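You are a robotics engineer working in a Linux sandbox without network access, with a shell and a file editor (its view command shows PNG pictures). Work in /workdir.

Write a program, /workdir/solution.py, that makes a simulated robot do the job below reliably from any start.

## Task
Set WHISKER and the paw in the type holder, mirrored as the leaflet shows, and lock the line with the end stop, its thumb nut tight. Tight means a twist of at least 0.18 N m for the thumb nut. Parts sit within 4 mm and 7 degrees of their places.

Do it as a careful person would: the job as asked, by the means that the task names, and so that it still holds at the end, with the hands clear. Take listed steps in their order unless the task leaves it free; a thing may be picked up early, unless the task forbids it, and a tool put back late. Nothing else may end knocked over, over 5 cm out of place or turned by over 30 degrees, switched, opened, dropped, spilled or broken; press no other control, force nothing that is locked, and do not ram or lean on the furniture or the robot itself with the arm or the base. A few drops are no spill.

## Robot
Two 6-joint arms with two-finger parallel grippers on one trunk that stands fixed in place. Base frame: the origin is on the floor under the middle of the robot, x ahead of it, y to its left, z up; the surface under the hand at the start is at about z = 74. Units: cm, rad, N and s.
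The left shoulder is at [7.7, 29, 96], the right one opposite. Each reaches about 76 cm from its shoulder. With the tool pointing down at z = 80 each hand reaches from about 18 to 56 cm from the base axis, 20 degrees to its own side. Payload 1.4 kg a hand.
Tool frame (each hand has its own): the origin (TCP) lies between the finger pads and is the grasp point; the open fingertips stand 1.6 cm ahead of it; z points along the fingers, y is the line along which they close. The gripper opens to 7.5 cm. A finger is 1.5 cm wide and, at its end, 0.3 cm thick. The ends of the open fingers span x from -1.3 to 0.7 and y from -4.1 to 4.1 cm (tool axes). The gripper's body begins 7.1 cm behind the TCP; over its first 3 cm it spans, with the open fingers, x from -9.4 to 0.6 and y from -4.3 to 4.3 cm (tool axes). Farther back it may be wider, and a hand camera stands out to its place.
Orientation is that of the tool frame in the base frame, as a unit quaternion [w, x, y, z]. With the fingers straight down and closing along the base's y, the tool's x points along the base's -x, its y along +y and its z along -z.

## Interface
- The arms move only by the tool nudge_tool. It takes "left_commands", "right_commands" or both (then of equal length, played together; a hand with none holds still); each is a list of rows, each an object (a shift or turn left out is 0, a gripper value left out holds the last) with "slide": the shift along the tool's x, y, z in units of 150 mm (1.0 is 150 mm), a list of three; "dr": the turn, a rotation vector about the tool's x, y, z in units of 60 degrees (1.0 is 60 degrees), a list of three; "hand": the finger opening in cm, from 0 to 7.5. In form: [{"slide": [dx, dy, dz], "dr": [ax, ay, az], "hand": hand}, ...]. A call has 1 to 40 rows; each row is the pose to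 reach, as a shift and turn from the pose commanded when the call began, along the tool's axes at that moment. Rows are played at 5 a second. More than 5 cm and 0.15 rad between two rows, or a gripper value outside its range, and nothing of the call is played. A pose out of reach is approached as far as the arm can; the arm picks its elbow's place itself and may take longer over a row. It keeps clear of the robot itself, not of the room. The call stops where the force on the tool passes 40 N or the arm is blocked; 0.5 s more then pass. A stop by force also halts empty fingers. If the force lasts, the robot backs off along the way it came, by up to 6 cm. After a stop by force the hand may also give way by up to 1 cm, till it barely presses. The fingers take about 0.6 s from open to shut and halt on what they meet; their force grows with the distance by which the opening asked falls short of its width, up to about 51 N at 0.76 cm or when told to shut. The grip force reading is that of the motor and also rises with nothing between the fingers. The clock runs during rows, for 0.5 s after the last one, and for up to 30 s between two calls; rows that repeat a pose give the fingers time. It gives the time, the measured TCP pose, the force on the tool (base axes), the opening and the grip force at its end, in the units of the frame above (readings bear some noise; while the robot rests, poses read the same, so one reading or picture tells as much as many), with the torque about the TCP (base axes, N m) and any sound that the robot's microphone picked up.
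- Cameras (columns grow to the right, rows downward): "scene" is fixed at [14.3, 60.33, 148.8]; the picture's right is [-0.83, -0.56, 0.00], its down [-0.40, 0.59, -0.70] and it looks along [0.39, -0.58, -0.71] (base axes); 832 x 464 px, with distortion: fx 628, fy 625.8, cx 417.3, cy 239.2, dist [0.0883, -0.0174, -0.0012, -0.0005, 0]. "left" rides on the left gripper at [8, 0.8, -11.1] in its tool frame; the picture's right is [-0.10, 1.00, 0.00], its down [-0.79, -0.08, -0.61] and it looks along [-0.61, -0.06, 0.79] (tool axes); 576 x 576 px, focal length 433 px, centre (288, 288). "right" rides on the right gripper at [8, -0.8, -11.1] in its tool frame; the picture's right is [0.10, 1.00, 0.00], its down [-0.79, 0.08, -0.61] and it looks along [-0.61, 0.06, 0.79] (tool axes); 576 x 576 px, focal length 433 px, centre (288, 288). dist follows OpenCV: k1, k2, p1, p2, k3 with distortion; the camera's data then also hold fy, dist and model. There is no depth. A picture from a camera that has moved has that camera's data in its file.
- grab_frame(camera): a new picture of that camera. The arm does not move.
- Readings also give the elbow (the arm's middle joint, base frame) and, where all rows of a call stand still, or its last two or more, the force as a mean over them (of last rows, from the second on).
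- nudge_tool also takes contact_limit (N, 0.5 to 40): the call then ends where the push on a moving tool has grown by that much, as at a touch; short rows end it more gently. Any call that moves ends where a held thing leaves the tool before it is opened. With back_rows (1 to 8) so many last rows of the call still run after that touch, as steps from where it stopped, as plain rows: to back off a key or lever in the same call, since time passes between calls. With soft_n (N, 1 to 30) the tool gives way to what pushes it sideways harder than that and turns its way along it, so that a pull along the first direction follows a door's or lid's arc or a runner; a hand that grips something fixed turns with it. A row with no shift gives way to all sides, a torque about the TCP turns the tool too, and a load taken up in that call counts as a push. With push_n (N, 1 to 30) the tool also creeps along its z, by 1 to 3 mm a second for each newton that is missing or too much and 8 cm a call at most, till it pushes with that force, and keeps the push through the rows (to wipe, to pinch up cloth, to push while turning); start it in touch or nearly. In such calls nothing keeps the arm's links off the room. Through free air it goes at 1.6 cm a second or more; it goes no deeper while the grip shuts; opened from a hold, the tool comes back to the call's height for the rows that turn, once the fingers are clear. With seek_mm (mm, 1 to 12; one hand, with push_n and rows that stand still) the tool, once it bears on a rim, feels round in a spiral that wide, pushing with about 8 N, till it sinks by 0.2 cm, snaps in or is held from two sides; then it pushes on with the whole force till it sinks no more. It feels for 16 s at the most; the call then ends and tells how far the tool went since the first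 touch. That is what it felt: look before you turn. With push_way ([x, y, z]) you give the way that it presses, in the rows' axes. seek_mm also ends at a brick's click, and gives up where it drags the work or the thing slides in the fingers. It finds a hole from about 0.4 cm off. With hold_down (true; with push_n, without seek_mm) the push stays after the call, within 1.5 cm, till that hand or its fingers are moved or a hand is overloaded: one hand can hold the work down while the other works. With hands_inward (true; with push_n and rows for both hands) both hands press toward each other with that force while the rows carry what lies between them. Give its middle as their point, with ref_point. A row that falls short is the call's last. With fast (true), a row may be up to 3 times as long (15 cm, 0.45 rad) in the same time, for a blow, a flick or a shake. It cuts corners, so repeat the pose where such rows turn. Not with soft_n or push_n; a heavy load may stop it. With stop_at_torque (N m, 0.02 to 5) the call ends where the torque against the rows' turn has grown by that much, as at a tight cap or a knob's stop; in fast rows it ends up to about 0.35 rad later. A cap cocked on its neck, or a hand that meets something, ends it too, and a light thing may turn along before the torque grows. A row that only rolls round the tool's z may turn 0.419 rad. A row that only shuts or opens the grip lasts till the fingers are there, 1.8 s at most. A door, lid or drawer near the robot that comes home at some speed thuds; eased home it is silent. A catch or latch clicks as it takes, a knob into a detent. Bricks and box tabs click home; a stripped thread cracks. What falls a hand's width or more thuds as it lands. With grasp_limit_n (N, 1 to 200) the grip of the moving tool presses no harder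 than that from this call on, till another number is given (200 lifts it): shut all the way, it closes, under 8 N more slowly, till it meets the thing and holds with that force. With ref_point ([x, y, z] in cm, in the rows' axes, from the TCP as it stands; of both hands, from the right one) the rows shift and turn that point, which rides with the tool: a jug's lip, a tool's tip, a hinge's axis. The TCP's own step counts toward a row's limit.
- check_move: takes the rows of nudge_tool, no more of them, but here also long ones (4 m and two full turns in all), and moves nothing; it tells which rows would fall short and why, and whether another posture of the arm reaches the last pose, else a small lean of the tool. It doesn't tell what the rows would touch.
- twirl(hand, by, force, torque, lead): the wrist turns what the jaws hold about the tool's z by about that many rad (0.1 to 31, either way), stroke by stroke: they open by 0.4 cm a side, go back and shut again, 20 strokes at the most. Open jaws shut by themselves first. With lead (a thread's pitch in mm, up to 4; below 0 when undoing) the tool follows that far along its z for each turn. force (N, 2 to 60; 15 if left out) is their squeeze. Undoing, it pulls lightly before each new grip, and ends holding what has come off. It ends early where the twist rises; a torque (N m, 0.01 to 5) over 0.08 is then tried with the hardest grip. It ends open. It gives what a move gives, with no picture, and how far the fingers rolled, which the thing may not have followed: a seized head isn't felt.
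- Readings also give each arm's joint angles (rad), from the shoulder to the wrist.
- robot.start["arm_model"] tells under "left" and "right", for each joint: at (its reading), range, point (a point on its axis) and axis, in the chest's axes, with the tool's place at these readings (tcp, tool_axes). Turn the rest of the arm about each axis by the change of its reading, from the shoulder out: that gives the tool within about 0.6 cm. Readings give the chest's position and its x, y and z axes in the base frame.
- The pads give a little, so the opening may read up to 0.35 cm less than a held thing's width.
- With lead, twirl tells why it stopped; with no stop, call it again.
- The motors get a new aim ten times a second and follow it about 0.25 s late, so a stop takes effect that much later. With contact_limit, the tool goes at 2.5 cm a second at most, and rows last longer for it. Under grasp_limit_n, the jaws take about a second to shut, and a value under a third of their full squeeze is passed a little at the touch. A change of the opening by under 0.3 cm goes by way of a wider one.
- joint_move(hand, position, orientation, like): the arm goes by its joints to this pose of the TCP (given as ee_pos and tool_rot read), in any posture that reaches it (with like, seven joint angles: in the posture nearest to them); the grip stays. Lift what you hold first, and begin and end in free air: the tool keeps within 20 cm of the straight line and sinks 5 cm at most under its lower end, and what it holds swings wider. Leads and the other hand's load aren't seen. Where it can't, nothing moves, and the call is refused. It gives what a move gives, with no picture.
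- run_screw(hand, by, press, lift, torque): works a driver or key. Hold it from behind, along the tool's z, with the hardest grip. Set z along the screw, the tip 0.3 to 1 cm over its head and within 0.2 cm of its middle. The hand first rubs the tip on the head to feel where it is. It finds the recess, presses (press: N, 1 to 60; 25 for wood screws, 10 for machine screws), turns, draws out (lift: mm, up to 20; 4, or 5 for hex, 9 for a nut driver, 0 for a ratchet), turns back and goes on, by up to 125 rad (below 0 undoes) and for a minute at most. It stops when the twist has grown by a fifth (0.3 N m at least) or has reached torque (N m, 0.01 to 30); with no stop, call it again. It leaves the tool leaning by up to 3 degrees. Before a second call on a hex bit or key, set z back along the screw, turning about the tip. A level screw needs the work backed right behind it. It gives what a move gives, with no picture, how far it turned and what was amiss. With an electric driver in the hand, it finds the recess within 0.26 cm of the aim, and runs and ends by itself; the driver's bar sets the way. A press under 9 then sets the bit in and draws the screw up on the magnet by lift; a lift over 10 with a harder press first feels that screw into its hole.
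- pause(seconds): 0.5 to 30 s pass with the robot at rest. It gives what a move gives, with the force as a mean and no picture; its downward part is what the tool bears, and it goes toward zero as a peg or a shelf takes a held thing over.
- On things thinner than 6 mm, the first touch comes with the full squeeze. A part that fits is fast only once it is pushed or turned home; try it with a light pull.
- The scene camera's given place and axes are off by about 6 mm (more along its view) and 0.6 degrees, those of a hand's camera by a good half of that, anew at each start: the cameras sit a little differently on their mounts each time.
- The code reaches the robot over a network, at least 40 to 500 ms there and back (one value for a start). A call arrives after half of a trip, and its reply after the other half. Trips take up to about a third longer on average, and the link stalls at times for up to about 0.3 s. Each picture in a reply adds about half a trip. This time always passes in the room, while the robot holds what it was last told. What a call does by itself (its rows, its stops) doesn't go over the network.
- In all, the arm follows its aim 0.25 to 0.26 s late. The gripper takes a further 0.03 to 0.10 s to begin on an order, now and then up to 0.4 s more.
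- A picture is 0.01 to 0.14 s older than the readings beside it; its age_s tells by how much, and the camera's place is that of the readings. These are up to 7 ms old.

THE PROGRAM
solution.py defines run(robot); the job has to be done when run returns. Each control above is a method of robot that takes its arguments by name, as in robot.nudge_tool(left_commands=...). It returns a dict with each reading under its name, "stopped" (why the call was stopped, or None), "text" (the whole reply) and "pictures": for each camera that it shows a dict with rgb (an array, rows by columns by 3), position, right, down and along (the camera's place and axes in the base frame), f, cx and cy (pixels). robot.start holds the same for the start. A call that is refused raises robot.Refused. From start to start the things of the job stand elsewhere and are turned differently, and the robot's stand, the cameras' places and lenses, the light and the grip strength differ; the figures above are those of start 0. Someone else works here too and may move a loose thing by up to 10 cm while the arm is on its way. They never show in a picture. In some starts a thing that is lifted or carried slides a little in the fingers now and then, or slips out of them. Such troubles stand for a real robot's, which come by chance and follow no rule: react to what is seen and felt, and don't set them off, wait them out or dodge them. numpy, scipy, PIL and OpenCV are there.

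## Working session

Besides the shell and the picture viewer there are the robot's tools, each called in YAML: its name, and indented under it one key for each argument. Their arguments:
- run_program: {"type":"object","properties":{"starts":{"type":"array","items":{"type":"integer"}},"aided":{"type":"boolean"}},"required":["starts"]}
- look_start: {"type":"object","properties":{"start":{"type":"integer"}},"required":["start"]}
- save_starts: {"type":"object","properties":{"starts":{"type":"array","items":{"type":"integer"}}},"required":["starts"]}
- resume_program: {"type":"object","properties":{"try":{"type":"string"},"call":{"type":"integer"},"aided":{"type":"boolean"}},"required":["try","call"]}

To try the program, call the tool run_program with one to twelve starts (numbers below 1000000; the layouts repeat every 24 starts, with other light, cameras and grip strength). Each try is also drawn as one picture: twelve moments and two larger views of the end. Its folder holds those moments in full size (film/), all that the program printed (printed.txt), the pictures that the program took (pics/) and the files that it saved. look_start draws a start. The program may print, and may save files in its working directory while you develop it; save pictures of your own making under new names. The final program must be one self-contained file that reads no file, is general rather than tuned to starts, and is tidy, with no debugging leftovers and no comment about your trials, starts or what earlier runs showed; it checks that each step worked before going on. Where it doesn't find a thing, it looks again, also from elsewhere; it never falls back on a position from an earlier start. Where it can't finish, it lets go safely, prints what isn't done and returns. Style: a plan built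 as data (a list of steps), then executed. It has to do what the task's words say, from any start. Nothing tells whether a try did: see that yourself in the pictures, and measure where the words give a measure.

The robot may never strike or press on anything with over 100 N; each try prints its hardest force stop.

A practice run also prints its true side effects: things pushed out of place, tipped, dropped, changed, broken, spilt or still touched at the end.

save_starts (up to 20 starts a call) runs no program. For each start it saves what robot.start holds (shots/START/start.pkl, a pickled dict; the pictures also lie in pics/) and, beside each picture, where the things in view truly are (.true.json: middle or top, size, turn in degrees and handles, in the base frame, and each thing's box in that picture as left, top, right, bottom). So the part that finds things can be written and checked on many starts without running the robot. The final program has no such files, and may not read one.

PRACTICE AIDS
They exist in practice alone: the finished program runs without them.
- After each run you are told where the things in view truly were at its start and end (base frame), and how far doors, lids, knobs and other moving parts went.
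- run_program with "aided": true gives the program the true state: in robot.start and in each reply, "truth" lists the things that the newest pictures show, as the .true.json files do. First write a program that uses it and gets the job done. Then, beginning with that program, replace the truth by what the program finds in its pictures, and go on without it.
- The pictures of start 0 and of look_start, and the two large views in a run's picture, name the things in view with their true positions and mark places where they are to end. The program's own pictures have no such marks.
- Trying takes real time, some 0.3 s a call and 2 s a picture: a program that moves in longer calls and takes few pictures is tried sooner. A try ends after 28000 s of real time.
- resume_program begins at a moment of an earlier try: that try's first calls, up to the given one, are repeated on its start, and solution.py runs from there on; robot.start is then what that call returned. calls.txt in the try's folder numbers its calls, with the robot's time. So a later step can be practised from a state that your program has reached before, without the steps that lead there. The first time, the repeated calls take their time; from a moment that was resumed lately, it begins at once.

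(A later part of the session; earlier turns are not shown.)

```bash
cd /workdir; cat src/f_bench.py src/g_plan.py
```

```text
# ---------------------------------------------------------------------------------- the bench

LEAFLET_GAP, LEAFLET_LEAN = 5.0, 25 * DEG
HOVER = 6.0


class Bench:
    """What is known of the work place, and the moves and looks that keep it up to date."""

    def __init__(self, robot):
        self.calibration = Calibration()
        self.arms = [Arm(robot, hand, self.calibration) for hand in HANDS]
        self.parts = make_parts()
        self.fitted = {}
        self.mat = None
        self.active = self.last_view = None

    @property
    def holder(self):
        return self.calibration.holder

    @property
    def area(self):
        return self.mat + [-5, 5.5, -9, 9]

    @property
    def landmark(self):
        """The shape of the holder with the parts that are in it."""
        shape = HOLDER
        for part, place in self.fitted.items():
            shape = shape.joined(part.shape, place)
        return shape

    @property
    def missing(self):
        """The parts that are not in the holder yet."""
        return [part for part in self.parts.values() if part not in self.fitted]

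    def loose(self, but=None):
        return [(part.shape, part.pose) for part in self.missing if part.pose is not None and part is not but]

    def before_leaflet(self, points):
        """How far these points stay in front of the leaflet that leans back behind the mat."""
        foot = (58.0 if self.mat is None else self.mat[1]) + LEAFLET_GAP
        return np.min(foot + (points[:, 2] - TABLE) * np.tan(LEAFLET_LEAN) - points[:, 0])

    def room(self, pose, opening, things):
        """The least distance of the hand in this pose from the things, the bench and the leaflet."""
        fingers = carry(pose, np.vstack(both_fingers(FINGER_POINTS, opening)))
        body = carry(pose, BODY_POINTS)
        least = min(self.before_leaflet(fingers), self.before_leaflet(body) - 1, body[:, 2].min() - TABLE - 0.3)
        for points, margin in ((fingers, 0), (body, 0.8)):
            points = points[points[:, 2] < TABLE + STUD_TOP + 1.5]
            for shape, place in things if len(points) else ():
                if apart(place, pose) < 22:
                    least = min(least, shape.distance(carry(inverse(place), points)) - margin)
        return least

    def travel(self, arm, pose, opening=None):
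        """Bring the hand to this pose over all that stands on the bench, with the other one out of the way."""
        if self.active is not arm:
            self.park(self.arms[1 - self.arms.index(arm)])
            self.active = arm
        self.fly(arm, pose, opening)

    def fly(self, arm, pose, opening=None):
        floor = min(pose[2, 3], TABLE + HOVER + 2.8)
        if arm.pose[2, 3] < floor - 1.5 and apart(arm.pose, pose) > 2:
            self.rise(arm, floor - arm.pose[2, 3])
        path = arm.line(arm.reach(pose))
        for i, q in enumerate(path[:-1]):
            tool = self.calibration.tool(arm.hand, q - arm.droop)
            points = carry(tool, np.vstack([BODY_POINTS, *both_fingers(FINGER_LINE, OPEN)]))
            back, up = max(0, 1.5 - self.before_leaflet(points)), max(0, floor - tool[2, 3])
            safer = arm.solve(shift(-back, 0, up) @ tool, 0.02)
            path[i] = q if safer is None else safer + arm.droop
        if not arm.play(path, opening):
            raise Setback(f"the {arm.hand} arm was stopped on its way")

    def rise(self, arm, height):
        for back in (0, 1, 2, 4):
            pose = shift(-back, 0, height) @ arm.pose
            if arm.solve(pose, 0.02) is not None:
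                return arm.move(pose)
        return False

    def park(self, arm):
        pose = shift(22, 40 * arm.side, 98) @ pointing(0.5 * arm.side, 0)
        if apart(arm.pose, pose) > 4:
            self.fly(arm, pose)

    def outlook(self, arm, point, distance, heading=None, tilts=(0, 15, 30, 42)):
        """A pose from which the arm's camera has this point well in view, or None."""
        if heading is None:
            heading = arm.bearing(point)
        for farther, tilt in itertools.product((0, 6, 12, 20), tilts):
            spot = carry(arm.eye, np.array([0, -0.34, 0.94]) * (distance + farther))
            pose = shift(*point) @ pointing(heading, tilt * DEG) @ shift(*-spot)
            if pose[2, 3] > TABLE + HOVER + 2 and arm.solve(pose, 0.15) is not None and self.room(pose, OPEN, []) > 2:
                return pose
        return None

    def gaze(self, arm, *wishes):
        pose = self.outlook(arm, *wishes)
        if pose is None:
            return None
        self.travel(arm, pose)
        return arm.look()

    def nearest_arm(self, point):
        return min(self.arms, key=lambda arm: np.hypot(*(point - arm.shoulder)[:2]))

    def lookouts(self, near):
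        """Points all over the work place, the nearest to this one first."""
        x0, x1, y0, y1 = self.area
        points = box(np.linspace(x0 + 7, x1 - 7, 3), np.linspace(y0 + 9, y1 - 9, 3), (TABLE,))
        return sorted(points, key=lambda point: np.linalg.norm(point - near))

    def from_holder(self, point):
        """How far a point on the bench is from the holder's plate; below 0 under it."""
        return np.max(np.abs(carry(inverse(self.holder), point)[:2]) - HOLDER.corners.max(0)[:2])

    def spot_holder(self, view, others=()):
        """The holder's fit in this picture, wherever it lies, or None. The calibration learns from it."""
        fit = fit_holder(view, self.holder, self.landmark, others)
        if fit.merit < 0.75:
            guess = guess_holder(view, self.area)
            if abs(wrap(yaw_of(guess) - yaw_of(self.holder))) > np.pi / 2:
                guess = guess @ turn(z=np.pi)
            rivals = [fit_holder(view, pose, self.landmark, others) for pose in (fit.pose, guess)]
            fit = max([fit] + [rival for rival in rivals if rival.shown > 0.25], key=lambda fit: fit.merit)
        seen = inverse(view.pose) @ fit.pose
        x, y = fit.pose[:2, 3]
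        likely = self.area[0] < x < self.area[1] and self.area[2] < y < self.area[3] and (
            fit.merit > 0.66 or apart(fit.pose, self.holder) < 3)
        if not (fit.sure and likely and self.calibration.see_holder(view, fit)):
            print('   no holder %.2f %.2f %.2f'%(fit.support,fit.marks,fit.shown)) #D
            return None
        view.arm.aim_view(view)
        fit.pose = view.pose @ seen
        return fit

    def find_holder(self, arm=None):
        """Look for the holder: where it was, then from other sides, then all over."""
        middle = carry(self.holder, HOLDER.middle)
        arm = arm or self.nearest_arm(middle)
        looks = [(middle, 25, swing) for swing in (0, 0.7, -0.7)] + [(point, 34, 0) for point in self.lookouts(middle)]
        for point, distance, swing in looks:
            self.last_view = self.gaze(arm, point, distance, arm.bearing(point) + swing)
            fit = self.last_view and self.spot_holder(self.last_view)
            if fit is not None:
                self.take_stock([self.last_view])
                return fit
        raise Setback("the holder wasn't found")

    def measure(self, view, holder, part, guesses, known=True):
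        """The best fit of a part on the holder from these guesses, which are poses in the holder's frame."""
        others = HOLDER
        for other, pose in self.fitted.items():
            others = others if other is part else others.joined(other.shape, pose)
        spread = [0.15, 0.06, 0.1, 0.02, 0.02, 0.02 if part.alike else 1e-4]
        fits = [view.fit(part.shape, holder.pose @ guess, spread, [(others, holder.pose)], reach=5) for guess in guesses]
        for fit in fits if part.glyph is not None or not known else ():
            fit.support *= max(likeness(view, part, fit.pose), 0) ** 0.5
        return max(fits, key=lambda fit: fit.support)

    def in_place(self, parts, height=0.0):
        """Look at the holder; gives those of the parts that stand in their places, at this height."""
        holder, found = self.find_holder(), []
        for part in parts:
            place = shift(z=height) @ part.place
            fit = self.measure(self.last_view, holder, part, [shift(x) @ place for x in (0, -0.3, -0.6)])
            off = offset(inverse(holder.pose) @ fit.pose, place)
            print('  END',part.name,'%.2f'%fit.support,off[:3],off[3:]/DEG) #D
            if fit.support > 0.4 and np.abs(off[:3]).max() < 0.38 and np.abs(off[3:]).max() < 7 * DEG:
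                found.append(part)
        return found

    def get_to_know(self):
        """Look the bench over, find the mat and the holder, and calibrate both arms on the holder."""
        views = []
        for arm, y in zip(self.arms[::-1], (-6, 28)):
            own = [self.gaze(arm, (x, y, TABLE), 36, 0) for x in (32, 48, 63)]
            arm.find_fingers(own)
            views += own
        mat = find_mat(views)
        sights = [(view, fit_holder(view, guess_holder(view, mat))) for view in views]
        view, fit = max(sights, key=lambda sight: sight[1].merit * min(sight[1].shown, 0.7))
        if not fit.sure:
            raise Setback("the holder wasn't found")
        self.mat = mat
        self.calibration.loosen_holder(10, 1, fit.pose)
        sights = [(view, self.spot_holder(view))]
        for arm in self.arms:
            for heading, distance, *tilts in ((-60, 25), (0, 30), (0, 24, (33,)), (60, 25)):
                middle = carry(self.holder, HOLDER.middle)
                view = self.gaze(arm, middle, distance, arm.bearing(middle) + heading * DEG, *tilts)
                if view is not None:
                    sights.append((view, self.spot_holder(view)))
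                    views.append(view)
        vote = 0
        for view, fit in sights:
            if fit is not None:
                vote += fit.merit - fit_holder(view, fit.pose @ turn(z=np.pi), doubt=0.3).merit
        if vote < 0:
            self.calibration.state[-1] += np.pi
        for view in views:
            view.arm.aim_view(view)
        self.mat = find_mat(views)
        self.take_stock(views)
        print('vote',round(vote,2),'mat',self.mat,'missing',[n for n,p in self.parts.items() if p.pose is None]) #D

    def take_stock(self, views):
        """Note each missing part where these pictures show it best."""
        best = {part: -1 for part in self.missing if part.pose is None}
        for view in views if best else ():
            for part, fit in find_parts(view, self.area, self.parts):
                merit = fit.support - 0.01 * np.linalg.norm(fit.pose[:3, 3] - view.pose[:3, 3])
                if merit > best.get(part, 1) and self.from_holder(fit.pose[:3, 3]) > 0:
                    best[part], part.pose = merit, levelled(fit.pose)

    def search_holder(self, part):
        """Look whether a missing part stands in the holder's channel, on its stud or elsewhere on it."""
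        holder = self.find_holder()
        view, guesses = self.last_view, [shift(z=z) @ part.place for z in (0, THREAD)]
        if part.pose is None:
            for spot in box(np.arange(-8, 9, 2.0), (-2, 0, 2), (PLATE, RAIL_TOP)):
                guesses += [inverse(holder.pose) @ pose for _, pose in rough_poses(view, carry(holder.pose, spot), [part])]
            fit = self.measure(view, holder, part, guesses, known=False)
            print('  on holder',part.name,'%.2f'%fit.support,to_vector(inverse(holder.pose)@fit.pose)) #D
            if fit.support > 0.58 and self.from_holder(fit.pose[:3, 3]) < 0:
                part.pose = levelled(fit.pose, fit.pose[2, 3])

    def search(self, part):
        """Look for a missing part: first about where it was lost, then all over, then from other sides."""
        near = carry(self.holder, HOLDER.middle) if part.lost is None else part.lost
        looks = [(point, 28, swing) for swing in (0, 0.9) for point in self.lookouts(near)]
        if part.pose is None and part.lost is not None:
            looks = [(near + [x, 0, 0], 33, 0) for x in (-4, 7)] + looks
            if self.from_holder(near) < 3:
                self.search_holder(part)
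        for point, distance, swing in looks:
            if part.pose is not None:
                return
            arm = self.nearest_arm(point)
            view = self.gaze(arm, point, distance, arm.bearing(point) + swing * arm.side)
            if view is not None:
                self.take_stock([view])
        if part.pose is None:
            self.search_holder(part)
        if part.pose is None:
            raise Setback(f"the {part.name} wasn't found")


# ---------------------------------------------------------------------------------- choosing moves

LEAD = 1.0
EASY_REACH, TRAIL = 48.0, 16.3


@dataclass(eq=False)
class Grasp:
    """A way to hold a part: the tool's pose in the part's frame, the width between the fingers, how far
    they are askew, whether the part can be set in the holder like that, and how awkward it is."""
    arm: Arm
    pose: np.ndarray
    width: float
    skew: float
    final: bool
    cost: float


def finger_span(pose, top):
    """How far along x a pad in this pose reaches at the least and the most below that height."""
    points = carry(pose, FINGER_POINTS[np.abs(FINGER_POINTS[:, 1]) < 1e-6])
    xs = points[points[:, 2] < top, 0]
    return xs.min(), xs.max()


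def pinch(tilt, tips):
    """The tool's pose with its fingertips at this height and the ends of its pads about the z axis."""
    pose = pointing(0, tilt)
    pose = shift(z=tips - carry(pose, FINGER_LINE)[:, 2].min()) @ pose
    return shift(-np.mean(finger_span(pose, tips + 0.65))) @ pose


def grasps(arms, part):
    """The grasps from above. On a type that is to be set, the pads stay behind its leading side. To reach
    far, the hand tilts steeply and comes askew, so that the part turns as the fingers shut."""
    tips = {"end stop": 0.75, "thumb nut": 0.6}.get(part.name, 1.15)
    skews = (0, -15, 15, -30, 30) if part.alike else (0,)
    ways = [(tilt, 0) for tilt in (0, 15, 30, -15)] + list(itertools.product((42, 50), skews))
    for quarter, (tilt, skew) in itertools.product(range(4 if part.alike else 1), ways):
        length, width = part.size[1::-1] if quarter % 2 else part.size[:2]
        final = quarter % 2 == 0 and (tilt <= 30 if part.alike else tilt == 0)
        pose = pinch(tilt * DEG, tips)
        if part.glyph is not None and final:
            low, high = finger_span(pose, RELIEF)
            pose = shift(min(0, length / 2 - 0.12 - high) if quarter == 0 else max(0, 0.12 - length / 2 - low)) @ pose
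        if abs(carry(pose, FINGER_LINE[2:4])[:, 0].mean()) < length / 2 - 0.05:
            back = max(length / 2 - 1.3, 0) * (tilt == 50)
            pose = turn(z=quarter * np.pi / 2) @ shift(-back) @ turn(z=skew * DEG) @ pose
            span = width * np.cos(skew * DEG) + length * np.sin(abs(skew) * DEG)
            cost = (tilt / 20) ** 2 + 0.3 * (tilt < 0) + abs(skew) / 8
            for arm in arms:
                yield Grasp(arm, pose, span, skew * DEG, final, cost)


def aliases(part, pose):
    """The poses that are the same as this one for a part of that symmetry."""
    count = part.alike or 12
    return [pose @ turn(z=2 * np.pi * k / count) for k in range(count)]


def stretch(q):
    """How awkward a posture is: with a straight elbow the arm is hard to steer."""
    tight = np.maximum(0.35 - np.minimum(q - LOWEST, HIGHEST - q), 0).sum()
    return 3 * tight + 0.15 * abs(q[5]) + (max(1.05 - q[2], 0) / 0.2) ** 2


def spot_of(pose):
    """Where a pose is on the bench, as a complex number."""
    return complex(*pose[:2, 3])


class Planner:
    """Finds out how a part gets into the holder: at once, or by way of a spot where it is gripped anew;
    and how the holder gets to where the arms reach it well."""

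    def __init__(self, bench):
        self.bench = bench
        self.rng = np.random.default_rng(0)

    def effort(self, grasp, pose, things, spare):
        """How awkward the grasp is on a part in this pose, with the fingers opened by spare; inf if it won't do."""
        tool = pose @ grasp.pose
        high = grasp.arm.solve(shift(z=TABLE + HOVER - pose[2, 3]) @ tool, 0.09)
        if high is None or grasp.arm.solve(tool, 0.09) is None:
            return np.inf
        room = self.bench.room(tool, grasp.width + spare, things)
        return np.inf if room < 0.15 else grasp.cost + stretch(high) + 3 * max(0.8 - room, 0)

    def takes(self, part, ways, pose):
        """The grasps that work on the part when it stands loose in this pose, as (effort, grasp, alias)."""
        sunk = shift(z=-0.6 * (pose[2, 3] > TABLE + 0.8))  # on the holder, the fingertips may touch the rails
        things = [*self.bench.loose(part), (self.bench.landmark, sunk @ self.bench.holder)]
        options = [(self.effort(grasp, alias, things, 1.2), grasp, alias)
                   for grasp in ways for alias in aliases(part, pose)]
        return sorted((option for option in options if option[0] < np.inf), key=lambda option: option[0])

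    def sets(self, part, ways, holder, things):
        """The grasps with which the part can be set in the holder, as (effort, grasp, place)."""
        places = [part.place] if part.alike else aliases(part, part.place)
        options = [(grasp.cost + max(self.effort(grasp, holder @ shift(-back) @ place, things, 1.0)
                                     for back in (-1.0, LEAD)), grasp, place)
                   for grasp in ways if grasp.final for place in places]
        return sorted((option for option in options if option[0] < np.inf), key=lambda option: option[0])

    def free_spots(self, part, course):
        """Poses in which the part could be put down on the mat, clear of all else, in random order."""
        things = self.bench.loose(part) + [(HOLDER, pose) for pose in course[::-3] + course[:1]]
        for _ in range(1500):
            x, y = self.rng.uniform(self.bench.mat[::2] + 2, self.bench.mat[1::2] - 2)
            if all(shape.distance(carry(inverse(place), [(x, y, TABLE + 0.5)])) > 2.6 + part.size[0] / 2
                   for shape, place in things):
                yield flat(x, y, self.rng.uniform(-np.pi, np.pi))

    def route(self, part, course=None):
        """The part's next move, as (grasp, pose to take it in, where to put it, whether that is its place).
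        With the holder's course given, it is a move out of its way."""
        bench, best, route = self.bench, np.inf, None
        ways = list(grasps(bench.arms, part))
        takes = self.takes(part, ways, part.pose)
        sets = self.sets(part, ways, course[-1], []) if course else self.sets(part, ways, bench.holder, bench.loose(part))
        if not takes or not sets:
            raise Setback(f"no arm can bring the {part.name} to its place")
        for (first, grasp, alias), (last, same, place) in itertools.product(takes, () if course else sets):
            if grasp is same and first + last < best:
                best, route = first + last, (grasp, alias, place, True)
        firsts = {grasp: (effort, alias) for effort, grasp, alias in takes[:8][::-1]}
        lasts = {grasp: effort for effort, grasp, _ in sets[::-1] if effort < sets[0][0] + 2}
        least = takes[0][0] + sets[0][0] + 4
        for count, spot in enumerate(self.free_spots(part, course or [bench.holder])):
            if best < least + 0.5 + 0.04 * count:
                break
            onward = [effort + lasts[grasp] for effort, grasp, _ in self.takes(part, lasts, spot)]
            for effort, grasp, alias in self.takes(part, firsts, spot) if onward else ():
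                total = firsts[grasp][0] + effort + min(onward) + 4 + 0.02 * apart(spot, part.pose)
                if total < best:
                    best, route = total, (grasp, firsts[grasp][1], alias, False)
        if route is None:
            raise Setback(f"there is no room to grip the {part.name} anew")
        print('route',part.name,'%.1f'%best,'n',count,route[0].arm.hand,'tilt %.0f'%(np.arccos(-route[0].pose[2,2])/DEG),'skew %.0f'%(route[0].skew/DEG),'q %.0f'%(np.arctan2(route[0].pose[0,1],route[0].pose[1,1])/DEG),part.pose[:2,3],route[3] or route[2][:2,3]) #D
        return route

    def resting_spot(self, part, grasp):
        """A handy pose in which to put down a part that is held like this."""
        options = [option for spot in itertools.islice(self.free_spots(part, [self.bench.holder]), 80)
                   for option in self.takes(part, [grasp], spot)[:1]]
        if not options:
            raise Setback(f"there is no room to put the {part.name} down")
        return min(options, key=lambda option: option[0] + 0.05 * apart(option[2], grasp.arm.pose))[2]

    def strain(self, stud, axis):
        """By how many cm the empty places lie beyond easy reach, with the holder's stud there and its x that way."""
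        worst = 0
        for part in self.bench.missing:
            place, least = stud + (part.place[0, 3] - STUD_X) * axis, np.inf
            for arm, sign in itertools.product(self.bench.arms, (1, -1)):
                span = place - complex(*arm.shoulder[:2])
                heading = sign * axis if part.alike else span / abs(span)
                wrist = span + WRIST_TO_TCP[0] * heading
                least = np.minimum(least, np.where(np.abs(np.angle(heading / wrist)) < 1.75, np.abs(wrist), np.inf))
            worst = np.maximum(worst, least - EASY_REACH)
        return worst

    def course(self):
        """If the holder lies too far: the arm that is to tow it by its stud, its poses on the way and the
        parts that stand there. It trails behind like a cart."""
        bench, rng = self.bench, np.random.default_rng(0)
        start, axes = spot_of(bench.holder @ shift(STUD_X)), [np.full(6000, np.exp(1j * yaw_of(bench.holder)))]
        strain = self.strain(start, axes[0][0])
        if strain < 2.5:
            return None
        end, bend = rng.normal(size=(2, 6000, 2)) @ [1, 1j] * rng.uniform(3, 16, 6000)
        t = np.linspace(0, 1, 25)[:, None]
        studs = start + t * end + t * (1 - t) * bend
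        for step in np.diff(studs, axis=0):
            axes.append(axes[-1] * np.exp(-1j * (step / axes[-1]).imag / TRAIL))
        axes = np.array(axes)
        middles = studs - STUD_X * axes
        blocked = {}
        for part in bench.missing:
            if part.pose is not None:
                local = (spot_of(part.pose) - middles) / axes
                gap = np.maximum(np.abs(local.real) - 9.7, np.abs(local.imag) - 3.4)
                blocked[part] = gap.min(0) < np.minimum(2.0 + part.size[0] / 2, gap[0] - 0.3)
        corners = middles + axes * np.array([9.7 + 3.4j, 9.7 - 3.4j, -9.7 + 3.4j, -9.7 - 3.4j])[:, None, None]
        x0, x1, y0, y1 = bench.mat
        off_mat = np.max([x0 - corners.real, corners.real - x1, y0 - corners.imag, corners.imag - y1], axis=(0, 1))
        spans = np.array([np.abs(studs - complex(*arm.shoulder[:2])).max(0) for arm in bench.arms])
        left = self.strain(studs[-1], axes[-1])
        cost = (0.12 * np.abs(np.diff(studs, axis=0)).sum(0) + 2.2 * sum(blocked.values()) + 3 * left
                + 10 * np.maximum(off_mat.max(0) - np.maximum(off_mat[0], 1), 0) + 2 * np.maximum(spans.min(0) - 61, 0))
        k = cost.argmin()
        if left[k] > strain - 1.5:
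            return None
        poses = [flat(middle.real, middle.imag, np.angle(axis)) for middle, axis in zip(middles[:, k], axes[:, k])]
        print('course strain %.1f -> %.1f cost %.1f'%(strain,left[k],cost[k]),np.round(studs[[0,12,-1],k],1),'yaw %.0f %.0f'%(yaw_of(poses[0])/DEG,yaw_of(poses[-1])/DEG),'span %.0f'%spans[:,k].min(),[p.name for p in blocked if blocked[p][k]]) #D
        return bench.arms[spans[:, k].argmin()], poses, [part for part in blocked if blocked[part][k]]
```

```bash
cd /workdir; cat src/h_hold.py src/i_tow.py src/j_nut.py
```

```text
# ---------------------------------------------------------------------------------- handling a part

class Hold:
    """A part in a hand, from when it is picked up until it is let go."""

    def __init__(self, bench, part, grasp):
        self.bench, self.part, self.grasp, self.arm = bench, part, grasp, grasp.arm
        self.held = self.holder = self.place = None

    @property
    def gripping(self):
        return self.held is not None and self.arm.opening > 0.7

    @property
    def on_stud(self):
        """Whether the part in the hand has the stud in its hole."""
        if self.holder is None or self.part.glyph is not None:
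            return False
        off = offset(inverse(self.holder.pose) @ self.pose, self.place)
        return np.hypot(*off[:2]) < 0.6 and off[2] < STUD_TOP - self.place[2, 3] - 0.3

    @property
    def tips(self):
        """How far the fingertips are above the part's underside."""
        return carry(inverse(self.held.pose), FINGER_LINE)[:, 2].min()

    @property
    def pose(self):
        return self.arm.pose @ self.held.pose

    def find(self, radius, known=True):
        """Take a picture and find the loose part near where it is thought to be. Unless it is known to
        stand there, see that it is that part and which way it faces."""
        part, view = self.part, self.arm.look()
        others = [(self.bench.landmark, self.bench.holder)] if part.aloft else []
        yaws = [0] if part.alike == 0 or known else np.arange(-15, 16, 5) * DEG
        guess = view.scan(part.shape, [part.pose @ turn(z=yaw) for yaw in yaws], around(radius))
        flips = [0, np.pi] if part.alike == 1 and not known else [0]
        fit = max((fit_part(view, part, guess @ turn(z=yaw), others, 0.15 + 0.15 * radius, known) for yaw in flips),
                  key=lambda fit: fit.support)
        d=to_vector(inverse(part.pose)@fit.pose); print('  near',part.name,'%.2f %.2f'%(fit.support,fit.shown),d[:3],'%.1f'%(d[5]/DEG),'z %.2f'%fit.pose[2,3]) #D
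        if fit.support < 0.6 or fit.shown < 0.3:
            part.lose(part.pose)
            self.bench.take_stock([view])
            raise Setback(f"the {part.name} isn't where it was")
        turned = abs(wrap(yaw_of(fit.pose) - yaw_of(part.pose)))
        part.pose = levelled(fit.pose, fit.pose[2, 3])
        if turned > 0.5:
            raise Setback(f"the {part.name} faces another way")

    def take(self):
        """Come down on the part and grip it."""
        arm, part, grasp = self.arm, self.part, self.grasp
        arm.ease(shift(z=1.9) @ part.pose @ grasp.pose, grasp.width + 2.4, pace=1.0)
        self.find(0.5)
        for slack in np.linspace(0.15, 0.42, 10) * (1 if grasp.final else 1.4):
            arm.ease(part.pose @ grasp.pose, grasp.width + 1.2)
            miss = (inverse(arm.pose) @ part.pose @ grasp.pose)[:3, 3] * [1, 0, 1]
            print('  down',(arm.pose - part.pose @ grasp.pose)[:3, 3],'q2 %.2f'%arm.joints[2]) #D
            if np.abs(arm.pose - part.pose @ grasp.pose)[:3, 3].max() < slack:
                break
        else:
            raise Setback(f"the hand doesn't come to rest at the {part.name}")
        arm.grip(0, 20)
        if not (min(part.size[:2]) if grasp.skew else grasp.width) - 0.45 < arm.opening < grasp.width + 0.25:
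            raise Setback(f"the fingers missed the {part.name}")
        held = shift(*miss) @ inverse(grasp.pose)
        if grasp.skew:
            view = arm.look()
            fits = [view.fit(part.shape, arm.pose @ held @ turn(z=share * grasp.skew), [0.3, 0.3, 0.2, 0.02, 0.02, 0.1],
                             reach=18) for share in np.linspace(0, 1, 4)]
            print('  skew',arm.opening,[round(f.support,2) for f in fits]) #D
            held = inverse(arm.pose) @ max(fits, key=lambda fit: fit.support).pose
        self.held, self.holder = Fit(held, cov=np.diag(self.play()) ** 2), None

    def pick(self):
        arm = self.arm
        self.bench.travel(arm, shift(z=HOVER) @ levelled(self.part.pose) @ self.grasp.pose, OPEN)
        self.find(0.9 if self.part.aloft else 2.0, self.part.aloft)
        self.take()
        arm.ease(shift(z=1.5) @ arm.pose, pace=0.6)
        self.bench.rise(arm, HOVER - 1.5)
        self.see_part(arm.look())
        print('  ',self.dbg) #D

    def play(self):
        """How far the part may lie off in the fingers: it can slide on the pads and turn about their normal."""
        across = np.abs(self.grasp.pose[:3, 1])
        return np.r_[0.25 - 0.2 * across, 0.008 + 0.04 * across] * [1, 1, 1, 1, 1, 1 if self.part.alike else 0.01]

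    def see_part(self, view, others=()):
        """Check how the part lies between the fingers."""
        shape, tool = self.part.shape, view.pose @ inverse(self.arm.eye)
        fit = view.fit(shape, tool @ self.held.pose, self.play(), others, reach=14)
        if fit.support < 0.7:
            wide = view.fit(shape, tool @ self.held.pose, self.play() * [2, 2, 2, 4, 4, 4], others, reach=28)
            wide = view.fit(shape, wide.pose, self.play(), others)
            fit = wide if wide.support > fit.support + 0.08 else fit
        d=to_vector(inverse(tool@self.held.pose)@fit.pose); self.dbg='hold %.2f %.2f %s %.1f'%(fit.support,fit.shown,d[:3],np.linalg.norm(d[3:])/DEG) #D
        if fit.support < 0.5 or not self.gripping:
            print(self.dbg,self.arm.opening) #D
            raise Setback(f"the {self.part.name} isn't in the hand as it should be")
        fit.pose = inverse(tool) @ fit.pose
        self.held = self.held.follow(fit, shape, self.play() / 10)

    def see_holder(self, drift=0.03):
        """Take a picture of the part over the holder. Gives its shift and turn from its place."""
        bench, view = self.bench, self.arm.look()
        self.see_part(view, [(bench.landmark, self.holder.pose)] if self.holder else [])
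        others = [(self.part.shape, self.pose)]
        fit = self.holder and fit_holder(view, self.holder.pose, bench.landmark, others, 0.25 + drift)
        d=to_vector(inverse(self.holder.pose)@fit.pose) if fit else np.zeros(6) #D
        if fit and fit.sure and fit.merit > self.holder.merit - 0.15:
            self.holder = self.holder.follow(fit, HOLDER, [drift, drift, 0.03, 0.004, 0.004, drift / 7])
        else:
            if fit: print('   refit %.2f %.2f'%(fit.support,fit.marks)) #D
            self.holder = bench.spot_holder(view, others)
        if self.holder is None:
            raise Setback("the holder isn't where it was")
        off = offset(inverse(self.holder.pose) @ self.pose, self.place)
        print('  ',self.dbg,'| holder %.2f %.1f'%(self.holder.support,self.holder.marks),d[:3],'| at',off[:3],(off[3:]/DEG).round(1),TRUE(self.part,off)) #D
        return off

    def over(self, x, y, z):
        """The tool's pose that has the part so far from its place, along the holder's axes."""
        holder = self.bench.holder if self.holder is None else self.holder.pose
        return holder @ shift(x, y, z) @ self.place @ inverse(self.held.pose)

    def approach(self, place):
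        """Bring the part over its place, following the holder if it was moved."""
        self.place = place
        if self.part.glyph is not None and self.tips < 0.7:
            raise Setback(f"the {self.part.name} is gripped too low to go between the rails")
        for _ in range(3):
            self.holder = None
            self.bench.travel(self.arm, self.over(0, 0, HOVER - place[2, 3]))
            if np.hypot(*self.see_holder()[:2]) < 2.5:
                return
        raise Setback(f"the {self.part.name} doesn't get over its place")

    def line_up(self, goal, slack):
        for _ in range(4):
            self.arm.ease(self.over(*goal), pace=0.8)
            off = self.see_holder()
            if np.all(np.abs(off[:3] - goal) < slack) and np.abs(off[3:]).max() < 1.5 * DEG:
                return

    def circle(self, x, y, z):
        """Press the part on what it rests on and lead it round in a widening spiral, for it to drop in."""
        spiral = np.linspace(0.1, 0.55, 60) * np.exp(np.linspace(0, 7j * np.pi, 60))
        self.arm.glide([self.arm.reach(self.over(x + w.real, y + w.imag, z)) for w in spiral])

    def enter(self, x, rim, slack):
        """Line the part up over this rim and bring it past it. While it rests on the rim, steer it over,
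        then feel for the opening; if that fails, begin again a little to each side."""
        height = rim - self.place[2, 3]
        for aside in (0, -0.25, 0.25):
            goal = aim = np.array([x + aside, 0])
            self.line_up([*goal, height + 0.7], slack)
            for count in range(4):
                if count == 3:
                    aim = goal
                    self.circle(*aim, height - 0.85)
                self.arm.ease(self.over(*aim, height - 0.85), pace=0.25, free=False)
                off = self.see_holder(0.08)
                miss = off[:2] - goal
                if off[2] < height - 0.42:
                    if np.all(np.abs(off[:2] - [x, 0]) < np.add(slack[:2], 0.45)):
                        return
                    break
                aim = aim - np.clip(1.3 * miss, -0.25, 0.25)
            self.arm.ease(shift(z=height + 0.8 - off[2]) @ self.arm.pose, free=False)
        raise Setback(f"the {self.part.name} doesn't go in")

    def seat(self, x, height=0.0):
        """Lower the part at x till it rests at this height or the fingertips rest on the rails."""
        height = max(height, RAIL_TOP - self.place[2, 3] - self.tips)
        for depth in (0.2, 0.7, 1.2):
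            self.arm.ease(self.over(x, 0, height - depth), pace=0.25, free=False)
            if self.see_holder(0.1)[2] < height + 0.3:
                return
        raise Setback(f"the {self.part.name} sticks on its way down")

    def push(self, beyond):
        """Slide the type along the channel, aiming so far beyond its place."""
        self.arm.ease(self.over(beyond, 0, -0.1), pace=0.25, free=False)
        self.see_holder(0.2)

    def let_go(self):
        arm = self.arm
        self.part.pose = levelled(self.pose, self.pose[2, 3])
        arm.loosen(1.0)
        self.held = None
        arm.relax()
        arm.ease(shift(z=1.8) @ arm.pose, pace=0.6)
        arm.move(shift(z=3.5) @ arm.pose, OPEN)

    def put(self, spot, look=True):
        """Put the part down on the mat."""
        arm = self.arm
        self.bench.travel(arm, shift(z=HOVER) @ spot @ inverse(self.held.pose))
        if look:
            self.see_part(arm.look())
        goal = spot @ inverse(self.held.pose)
        arm.ease(shift(z=1.3) @ goal, pace=1.0)
        for depth in (0.6, 1.2, 1.8):
            arm.ease(shift(z=-depth) @ goal, pace=0.3, free=False)
            print('  put',depth,(arm.pose-goal)[:3,3]) #D
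            if arm.pose[2, 3] > goal[2, 3] - depth + 0.3:
                break
        arm.ease(arm.pose, free=False)
        self.let_go()
        self.find(1.0)

    def check_set(self, height=0.0):
        """Check that the part that was let go stands in the holder at this height. Gives the gap before it."""
        bench, part = self.bench, self.part
        left = inverse(self.holder.pose) @ part.pose
        bench.calibration.loosen_holder(0.3, 0.03, self.holder.pose)
        view = self.arm.look()
        holder = bench.spot_holder(view, [(part.shape, part.pose)])
        if holder is None:
            holder = bench.find_holder()
            view = bench.last_view
        place = shift(z=height) @ self.place
        guesses = [shift(left[0, 3] - place[0, 3] + x) @ place for x in (0, -0.3, 0.3, -0.6)]
        fit = bench.measure(view, holder, part, guesses + [left])
        off = offset(inverse(holder.pose) @ fit.pose, place)
        print('  SET',part.name,'%.2f %.2f'%(fit.support,holder.support),off[:3],off[3:]/DEG,TRUE(part,off+[0,0,height,0,0,0])) #D
        if fit.support < 0.42:
            part.lose(part.pose)
            raise Setback(f"the {part.name} doesn't show where it was let go")
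        part.pose = levelled(fit.pose, fit.pose[2, 3])
        if np.abs(off[1:3]).max() > 0.35 or np.abs(off[3:]).max() > 6 * DEG:
            raise Setback(f"the {part.name} doesn't stand in its place")
        return -off[0]


# ---------------------------------------------------------------------------------- towing the holder

def tow(bench, arm, course):
    """Pinch the holder's stud and draw it through these poses."""
    studs = np.array([carry(pose, [STUD_X, 0, 0]) for pose in course])
    way = np.r_[0, np.cumsum(np.linalg.norm(np.diff(studs, axis=0), axis=1))]
    studs = np.array([np.interp(np.linspace(0, way[-1], int(way[-1] / 0.7) + 2), way, c) for c in studs.T]).T

    def tool(stud, tilt):
        return flat(*stud[:2], arm.bearing(stud), stud[2]) @ pinch(tilt * DEG, 3.0)

    def effort(tilt):
        postures = [arm.solve(tool(stud, tilt)) for stud in [studs[0] + [0, 0, 4], *studs[::3], studs[-1] + [0, 0, 6]]]
        return np.inf if any(q is None for q in postures) else (tilt / 25) ** 2 + max(map(stretch, postures))

    tilt = min((0, 15, 25, 35, 42), key=effort)
    bench.travel(arm, shift(z=4) @ tool(studs[0], tilt), OPEN)
    for height in (1.6, 0):
        holder = bench.spot_holder(arm.look())
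        if holder is None or apart(holder.pose, course[0]) > 1.5:
            raise Setback("the holder isn't where it was")
        studs += carry(holder.pose, [STUD_X, 0, 0]) - studs[0]
        arm.ease(shift(z=height) @ tool(studs[0], tilt), 3.0, pace=0.8)
    arm.grip(0, 12)
    print('  tow tilt',tilt,'opening',arm.opening,(arm.pose-tool(studs[0],tilt))[:3,3]) #D
    if abs(arm.opening - 0.55) > 0.3:
        raise Setback("the fingers missed the holder's stud")
    bench.calibration.loosen_holder(5, 0.5, course[-1])
    if not arm.glide([arm.reach(tool(stud, tilt)) for stud in studs[1:]]):
        raise Setback("the holder's stud slipped from the fingers")
    aim = studs[-1]
    for _ in range(2):
        aim = aim + np.clip(tool(studs[-1], tilt)[:3, 3] - arm.pose[:3, 3], -1.5, 1.5) * [1, 1, 0]
        arm.glide([arm.reach(tool(aim, tilt))])
    print('  towed',arm.opening,(arm.pose-tool(studs[-1],tilt))[:3,3]) #D
    arm.ease(arm.pose, free=False)
    arm.loosen(0.5)
    arm.ease(shift(z=2) @ arm.pose)
    bench.rise(arm, 3)
    arm.grip(OPEN)
    bench.find_holder()
    print('  holder off plan',to_vector(inverse(course[-1])@bench.holder)[[0,1,5]]) #D


# ---------------------------------------------------------------------------------- turning the nut

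ROLL = 1.85
TWIST_AIM, TWIST_LEAST = 0.34, 0.27


class NutTurner:
    """Runs the nut down its stud with a light grip, in which it slips when it is home, and tightens it
    with the hardest one, pressing the holder down so that it doesn't turn along."""

    def __init__(self, bench, part):
        self.bench, self.part = bench, part
        self.turned = 0.0
        self.arm = self.nut = self.home = self.rolls = None

    def tool(self, roll, up=0.0):
        x, y, z = self.nut
        return flat(x, y, self.arm.bearing(self.nut) + roll, z + up) @ shift(z=0.75 + TIP) @ pointing(0, 0)

    def path(self, rolls, up=0.0):
        return [self.arm.reach(self.tool(roll, up)) for roll in rolls]

    def begin(self):
        """Bring the nearer hand over the nut and find the longest stroke that it can make there."""
        bench = self.bench
        holder = bench.find_holder()
        self.home = self.nut = (holder.pose @ bench.fitted[self.part])[:3, 3]
        self.arm = bench.nearest_arm(self.nut)
        rolls = np.linspace(ROLL, -ROLL, 26)
        labels, count = ndimage.label([self.arm.solve(self.tool(roll, 3), 0.12) is not None for roll in rolls])
        if count == 0:
            raise Setback("no arm can turn the thumb nut")
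        self.rolls = rolls[labels == np.bincount(labels[labels > 0]).argmax()]
        bench.travel(self.arm, self.tool(self.rolls[0], 3.5), OPEN)
        self.see()
        self.home = self.nut
        self.arm.ease(self.tool(self.rolls[0], 2), 4.6, pace=0.8)

    def see(self):
        view = self.arm.look()
        fit = fit_part(view, self.part, view.scan(self.part.shape, [shift(*self.nut)], around(1.5)), known=True)
        print('  nut %.2f'%fit.support,fit.pose[:3,3]-self.nut,fit.pose[:3,3]-self.home,TRUTH('thumb nut','type holder')) #D
        if fit.support < 0.55:
            raise Setback("the thumb nut isn't where it was")
        self.nut = fit.pose[:3, 3]

    def grip(self, force):
        self.arm.grip(0, force)
        if abs(self.arm.opening - self.part.size[0]) > 0.3:
            raise Setback("the fingers missed the thumb nut")

    def spin(self):
        """One light stroke. It draws the holder back to where it was, as it creeps under the strokes."""
        self.grip(12)
        self.nut = self.nut + np.clip(self.home - self.nut, -0.4, 0.4) * [1, 1, 0]
        self.arm.glide(self.path(self.rolls))
        self.nut = np.r_[self.arm.pose[:2, 3], self.nut[2]]
        self.turned += self.rolls[0] - self.rolls[-1]
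        height = max(THREAD - PITCH * self.turned / (2 * np.pi), 0)
        self.bench.fitted[self.part] = shift(z=height) @ self.part.place
        self.arm.grip(4.6)
        self.arm.glide(self.path(self.rolls[-1:], 1) + self.path(np.linspace(*self.rolls[[-1, 0]], 15), 2), vigour=1.6)

    def tighten(self):
        """Turn on with the hardest grip while the nut resists. Gives the greatest twist."""
        arm, twists = self.arm, []
        self.grip(200)
        arm.glide([arm.pressing(arm.reach(self.tool(self.rolls[0])), force) for force in (4, 8, 12)])
        for q in self.path(self.rolls[1:9]):
            arm.glide([arm.pressing(q, 12)])
            twists.append(STIFFNESS[5] * abs(arm.aim[5] - arm.joints[5]))
            print('    twist %.2f'%twists[-1],arm.reading[arm.hand+'_wrist_torque'],arm.reading[arm.hand+'_wrist_force'],arm.opening) #D
            if twists[-1] > TWIST_AIM or len(twists) > 1 and twists[-1] < 0.15:
                break
        arm.relax()
        return max(twists)

    def screw_home(self):
        self.begin()
        while self.turned < 2 * np.pi * (THREAD / PITCH + 4):
            self.see()
            self.arm.ease(self.tool(self.rolls[0]))
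            if self.turned > 2 * np.pi * (THREAD / PITCH - 0.5) and self.tighten() > TWIST_LEAST:
                self.bench.fitted[self.part] = self.part.place
                self.arm.grip(4.6)
                self.bench.rise(self.arm, 5)
                return
            self.spin()
        self.turned -= 4 * np.pi
        raise Setback("the thumb nut doesn't get tight")
```

```bash
cd /workdir; cat src/k_job.py src/z_dev.py; cat tools/show.py tools/calls.py tools/ed.py
```

```text
# ---------------------------------------------------------------------------------- the job

TRIES = 6


class Job:
    """The steps of the job, and how to get back to a safe state when one goes wrong."""

    def __init__(self, robot):
        self.bench = Bench(robot)
        self.planner = Planner(self.bench)
        self.turner = NutTurner(self.bench, self.bench.parts["thumb nut"])
        self.hold = None
        self.done = set() #D

    def survey(self):
        if self.bench.mat is None:
            self.bench.get_to_know()
        for part in self.bench.missing:
            self.bench.search(part)

    def move(self, part, course=None):
        """Pick the part up and bring it over its place (True), or else put it down where it is handier."""
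        grasp, part.pose, goal, final = self.planner.route(part, course)
        self.hold = Hold(self.bench, part, grasp)
        self.hold.pick()
        if final:
            self.hold.approach(goal)
        else:
            self.hold.put(goal)
        return final

    def fetch(self, name, height=0.0):
        """Bring the holder within easy reach, and the part over its place in it. None if it stands there."""
        bench, part = self.bench, self.bench.parts[name]
        for _ in range(12):
            SNAP(self,'fetch '+name) #D
            for other in bench.missing:
                bench.search(other)
            if part.aloft and bench.in_place([part], height):
                bench.fitted[part] = shift(z=height) @ part.place
                return None
            plan = None if part.aloft else self.planner.course()
            if plan is None:
                if self.move(part):
                    return self.hold
            elif plan[2]:
                self.move(plan[2][0], plan[1])
            else:
                tow(bench, *plan[:2])
        raise Setback(f"the {name} couldn't be brought to its place")

    def set_type(self, name):
        """Lower the type into the channel a little behind the line, and slide it up to it."""
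        fitted = self.bench.fitted
        hold = self.fetch(name)
        if hold is None:
            return
        start = min([0] + [(place - part.place)[0, 3] for part, place in fitted.items()]) - LEAD
        hold.line_up([start, 0, 3.0], 0.35)
        hold.enter(start, RAIL_TOP, [0.25, 0.12, 0.3])
        hold.seat(start)
        for beyond in (0.7, 1.3, 1.9):
            if hold.held is None:
                hold.take()
                hold.see_holder()
            hold.push(beyond + 0.08 * len(fitted))
            hold.let_go()
            gap = max(hold.check_set(), 0)
            if gap < (0.2 if name == "paw" else 0.4):
                break
        if gap > (0.4 if name == "paw" else 1.0):
            raise Setback(f"the {name} doesn't close up to the line")
        fitted[hold.part] = shift(-gap) @ hold.part.place
        for part, place in fitted.items():
            place[0, 3] = max(place[0, 3], part.place[0, 3] - gap)

    def set_on_stud(self, name, height):
        hold = self.fetch(name, height)
        if hold is None:
            return
        hold.line_up([0, 0, STUD_TOP + 1.7 - hold.place[2, 3]], 0.35)
        hold.enter(0, STUD_TOP, [0.2, 0.2, 0.3])
        hold.seat(0, height)
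        hold.let_go()
        if abs(hold.check_set(height)) > 0.35:
            raise Setback(f"the {name} isn't on the stud")
        self.bench.fitted[hold.part] = shift(z=height) @ hold.part.place

    def tighten(self):
        self.turner.screw_home()

    def inspect(self):
        bench = self.bench
        bench.active.grip(OPEN)
        right = bench.in_place(bench.parts.values())
        for part in bench.parts.values():
            if part not in right:
                raise Setback(f"the {part.name} doesn't show in its place")

    def empty_hand(self):
        """Raise the working hand clear, and put down what it holds."""
        bench, hold, arm = self.bench, self.hold, self.bench.active
        if arm is None:
            return
        if hold is not None and hold.held is not None:
            hold.part.lose(hold.pose)
            if not hold.gripping or hold.on_stud:
                hold.held = None
        arm.relax()
        if hold is None or not hold.gripping:
            arm.loosen(0.8)
        for _ in range(2):
            if arm.pose[2, 3] < TABLE + HOVER + 1.5:
                bench.rise(arm, TABLE + HOVER + 3 - arm.pose[2, 3])
        arm.anchor()
        if hold is not None and hold.gripping:
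            bench.find_holder(arm)
            hold.put(self.planner.resting_spot(hold.part, hold.grasp), look=False)
        else:
            self.hold = None
            arm.grip(OPEN)
            if bench.mat is not None:
                bench.find_holder()

    def attempt(self, step):
        """Do a step of the plan, starting afresh after each setback. False if it can't be done."""
        what, action, *details = step
        if what in self.done: return True #D
        failed = False
        for _ in range(TRIES):
            SNAP(self,what) #D
            try:
                if failed:
                    self.empty_hand()
                action(self, *details)
                self.done.add(what) #D
                return True
            except Exception as trouble:
                print(f"{what}: {trouble}")
                TROUBLE(trouble) #D
                failed = True
        return False

    def leave(self, failed):
        """Take the hands away, empty."""
        for action in [self.empty_hand] * 2 * failed + [lambda arm=arm: self.bench.park(arm) for arm in self.bench.arms]:
            try:
                action()
            except Exception as trouble:
                print(f"leaving the bench: {trouble}")


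PLAN = [("look the bench over", Job.survey),
        *[(f"set the {name} type", Job.set_type, name) for name in FACES],
        ("set the end stop over the stud", Job.set_on_stud, "end stop", 0.0),
        ("put the thumb nut on the stud", Job.set_on_stud, "thumb nut", THREAD),
        ("tighten the thumb nut", Job.tighten),
        ("check the line", Job.inspect)]


def run(robot):
    job = Job(robot)
    undone = list(itertools.dropwhile(job.attempt, PLAN))
    job.leave(bool(undone))
    for what, *_ in undone:
        print("not done:", what)
    if not undone:
        print("done: the line is set and locked")


import pickle as _pickle, traceback as _tb
class _Rec:
    def __init__(s, robot):
        s._r = robot; s.start = robot.start; s.Refused = robot.Refused; s.log = [('start', {}, s._slim(robot.start))]
    @staticmethod
    def _slim(r):
        r = dict(r)
        if 'pictures' in r: r['pictures'] = {c: {k: v for k, v in p.items() if k != 'rgb'} for c, p in r['pictures'].items()}
        return r
    def __getattr__(s, name):
        def f(**kw):
            try: r = getattr(s._r, name)(**kw)
            except s.Refused as e:
                s.log.append((name, kw, {'refused': str(e)})); raise
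            s.log.append((name, kw, s._slim(r)))
            if r.get('stopped') or 'out of reach' in r.get('text', ''):
                print('   !!', len(s.log) - 1, r.get('stopped'), [x for x in r['text'].split('\n') if not x.startswith(('left_', 'right_', 'chest', 't:'))])
            return r
        return f
def TRUE(part, off):
    try: log = _rec.log
    except NameError: return ''
    T = {}
    for _, _, r in log[-3:]:
        for t in r.get('truth') or []: T[t['name']] = t
    n = part.name if part.glyph is None else f'brass {part.name.lower()} type'
    if n not in T or 'type holder' not in T: return ''
    h, t = T['type holder'], T[n]
    p = carry(inverse(flat(*h['centre'][:2], h['yaw'] * DEG) @ part.place), t['centre']) - [0, 0, (RELIEF if part.glyph is not None else part.size[2]) / 2]
    return f'| err {off[:3] - p}'
class _P(_pickle.Pickler):
    def persistent_id(s, o):
        if o is _rec: return 'robot'
        if o is HOLDER: return 'HOLDER'
        if isinstance(o, type) and globals().get(o.__name__) is o: return o.__name__
        if isinstance(o, dict) and 'rgb' in o: return 'none'
class _U(_pickle.Unpickler):
    def persistent_load(s, k): return _rec if k == 'robot' else None if k == 'none' else globals()[k]
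_snaps = {}
def SNAP(job, label=''):
    import io
    try: n = len(_rec.log) - 1 + (RESUME[1] if RESUME else 0)
    except NameError: return
    b = io.BytesIO(); _P(b).dump(job); _snaps[n] = b.getvalue(); print('@%d' % n, label, 't=%.0f' % max(l[2].get('t', 0) for l in _rec.log[-5:]))
def LOAD():
    import io
    return _U(io.BytesIO(_pickle.load(open('/workdir/runs/%s/snaps.pkl' % RESUME[0], 'rb'))[RESUME[1]])).load()
def TRUTH(*names):
    T = {}
    for _, _, r in _rec.log[-3:]:
        for t in r.get('truth') or []: T[t['name']] = t
    return {n: (T[n]['centre'], T[n].get('yaw')) for n in names if n in T}
RESUME = globals().get('RESUME')
if RESUME: Job.__init__ = lambda self, robot: self.__dict__.update(LOAD().__dict__)
import builtins as _b, time as _time
_short = []
def print(*a):
    with open('out.txt', 'a') as f: _b.print(*a, file=f)
    if str(a[0]).startswith(('done', 'leaving')) or str(a[0]).startswith('not done') and not any(s.startswith('not done') for s in _short): _short.append(' '.join(map(str, a)))
class _Bug(BaseException): pass
def TROUBLE(t):
    print('SETBACK'); _short.append('%d %s' % (len(_rec.log) - 1 + (RESUME[1] if RESUME else 0), t))
    if not isinstance(t, Setback): raise _Bug()
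_fits = {}
_fit0, _look0 = View.fit, Arm.look
def _look(s):
    v = _look0(s); v.call = len(_rec.log) - 1; return v
def _fit(s, shape, pose, *a, **k):
    f = _fit0(s, shape, pose, *a, **k); C = inverse(s.pose)
    name = _names.get(len(shape.points), 'holder' if len(shape.planes) > 4 else '?')
    if hasattr(s, 'call'): _fits[s.call, name] = dict(call=s.call, name=name, cam=s.pose.copy(), guess=C @ pose, seen=C @ f.pose, support=f.support, shown=f.shown, cov=f.cov, eye=s.arm.eye, opening=s.arm.opening, hand=s.arm.hand)
    return f
_names = {len(p.shape.points): n for n, p in make_parts().items()}
View.fit, Arm.look = _fit, _look
_run = run
def run(robot):
    global _rec
    _rec = _Rec(robot)
    np.set_printoptions(precision=2, suppress=True, linewidth=200)
    try: _run(_rec)
    except (Exception, _Bug): print(_tb.format_exc()); _short.append(_tb.format_exc()[-1200:])
    finally: _b.print('; '.join(_short)); _pickle.dump(list(_fits.values()), open('fits.pkl', 'wb')); _pickle.dump(_rec.log, open('log.pkl', 'wb')); _pickle.dump(_snaps, open('snaps.pkl', 'wb'))
# show.py run call[,call..] [crop x0,y0,x1,y1] [k]
import sys; sys.path.insert(0,'/workdir/tools')
from replay import *
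from mont import mont
g=load_all(); P=g['make_parts'](); S={n:p.shape for n,p in P.items()}; S['holder']=g['HOLDER']
R=Replay(sys.argv[1]); f=R.dir+'/fits.pkl'; rec=pickle.load(open(f,'rb')) if os.path.exists(f) else []
x0,y0,x1,y1=map(int,sys.argv[3].split(',')) if len(sys.argv)>3 else (0,0,576,576); k=int(sys.argv[4]) if len(sys.argv)>4 else 1
ims=[]
for c in map(int,sys.argv[2].split(',')):
    while c not in R.files: c+=1
    pic=list(R.reply(c)['pictures'].values())[0]; v=g['View'](pic,np.eye(4))
    last={r['name']:r for r in rec if r['call']==c and r['name'] in S}
    im=draw(v,[(S[n],r['seen'],(0,255,0) if n=='holder' else (255,0,255)) for n,r in last.items()],k)[y0*k:y1*k,x0*k:x1*k].copy()
    cv2.putText(im,str(c)+' '+' '.join('%s %.2f'%(n,r['support']) for n,r in last.items()),(3,14),0,0.45,(0,255,255),1); ims.append(im)
mont(ims,min(len(ims),max(1,2000//ims[0].shape[1])),'/workdir/view/a.png')
# calls.py run first last : per-call summary with the tracked command offset
import sys; sys.path.insert(0,'/workdir/tools')
from replay import *
np.set_printoptions(precision=2,suppress=True,linewidth=220)
g=load_all(); R=Replay(sys.argv[1]); a,b=int(sys.argv[2]),int(sys.argv[3]); names=sys.argv[4:]
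for i in range(a,b+1):
    n,kw,r=R.log[i]; T=R.truth(i)
    tr=[(k,T[k]['centre'],T[k].get('yaw')) for k in names if k in T]
    if n=='grab_frame': print(i,'pic',*tr); continue
    h='left' if 'left_commands' in kw or kw.get('hand')=='left' else 'right'
    rows=kw.get(h+'_commands',[{}]); last=rows[-1]
    q=g['backward'](h,g['read_pose'](r,h))
    print(i,h[0],len(rows),'F' if kw.get('fast') else ' ',np.array(last.get('slide',[0]*3))*15,last.get('hand') and round(last['hand'],2),'->',np.array(r[h+'_ee_pos']),r[h+'_grip_width'],np.array(r[h+'_wrist_force']),q,*tr,r['stopped'] or '',*[x for x in r['text'].split('\n') if not x.startswith(('left', 'right', 'chest', 't:'))])
def sub(f,a,b,n=1):
    f='/workdir/src/'+f if '/' not in f else f
    s=open(f).read(); assert a in s,(f,a); open(f,'w').write(s.replace(a,b) if n==0 else s.replace(a,b,n))
```

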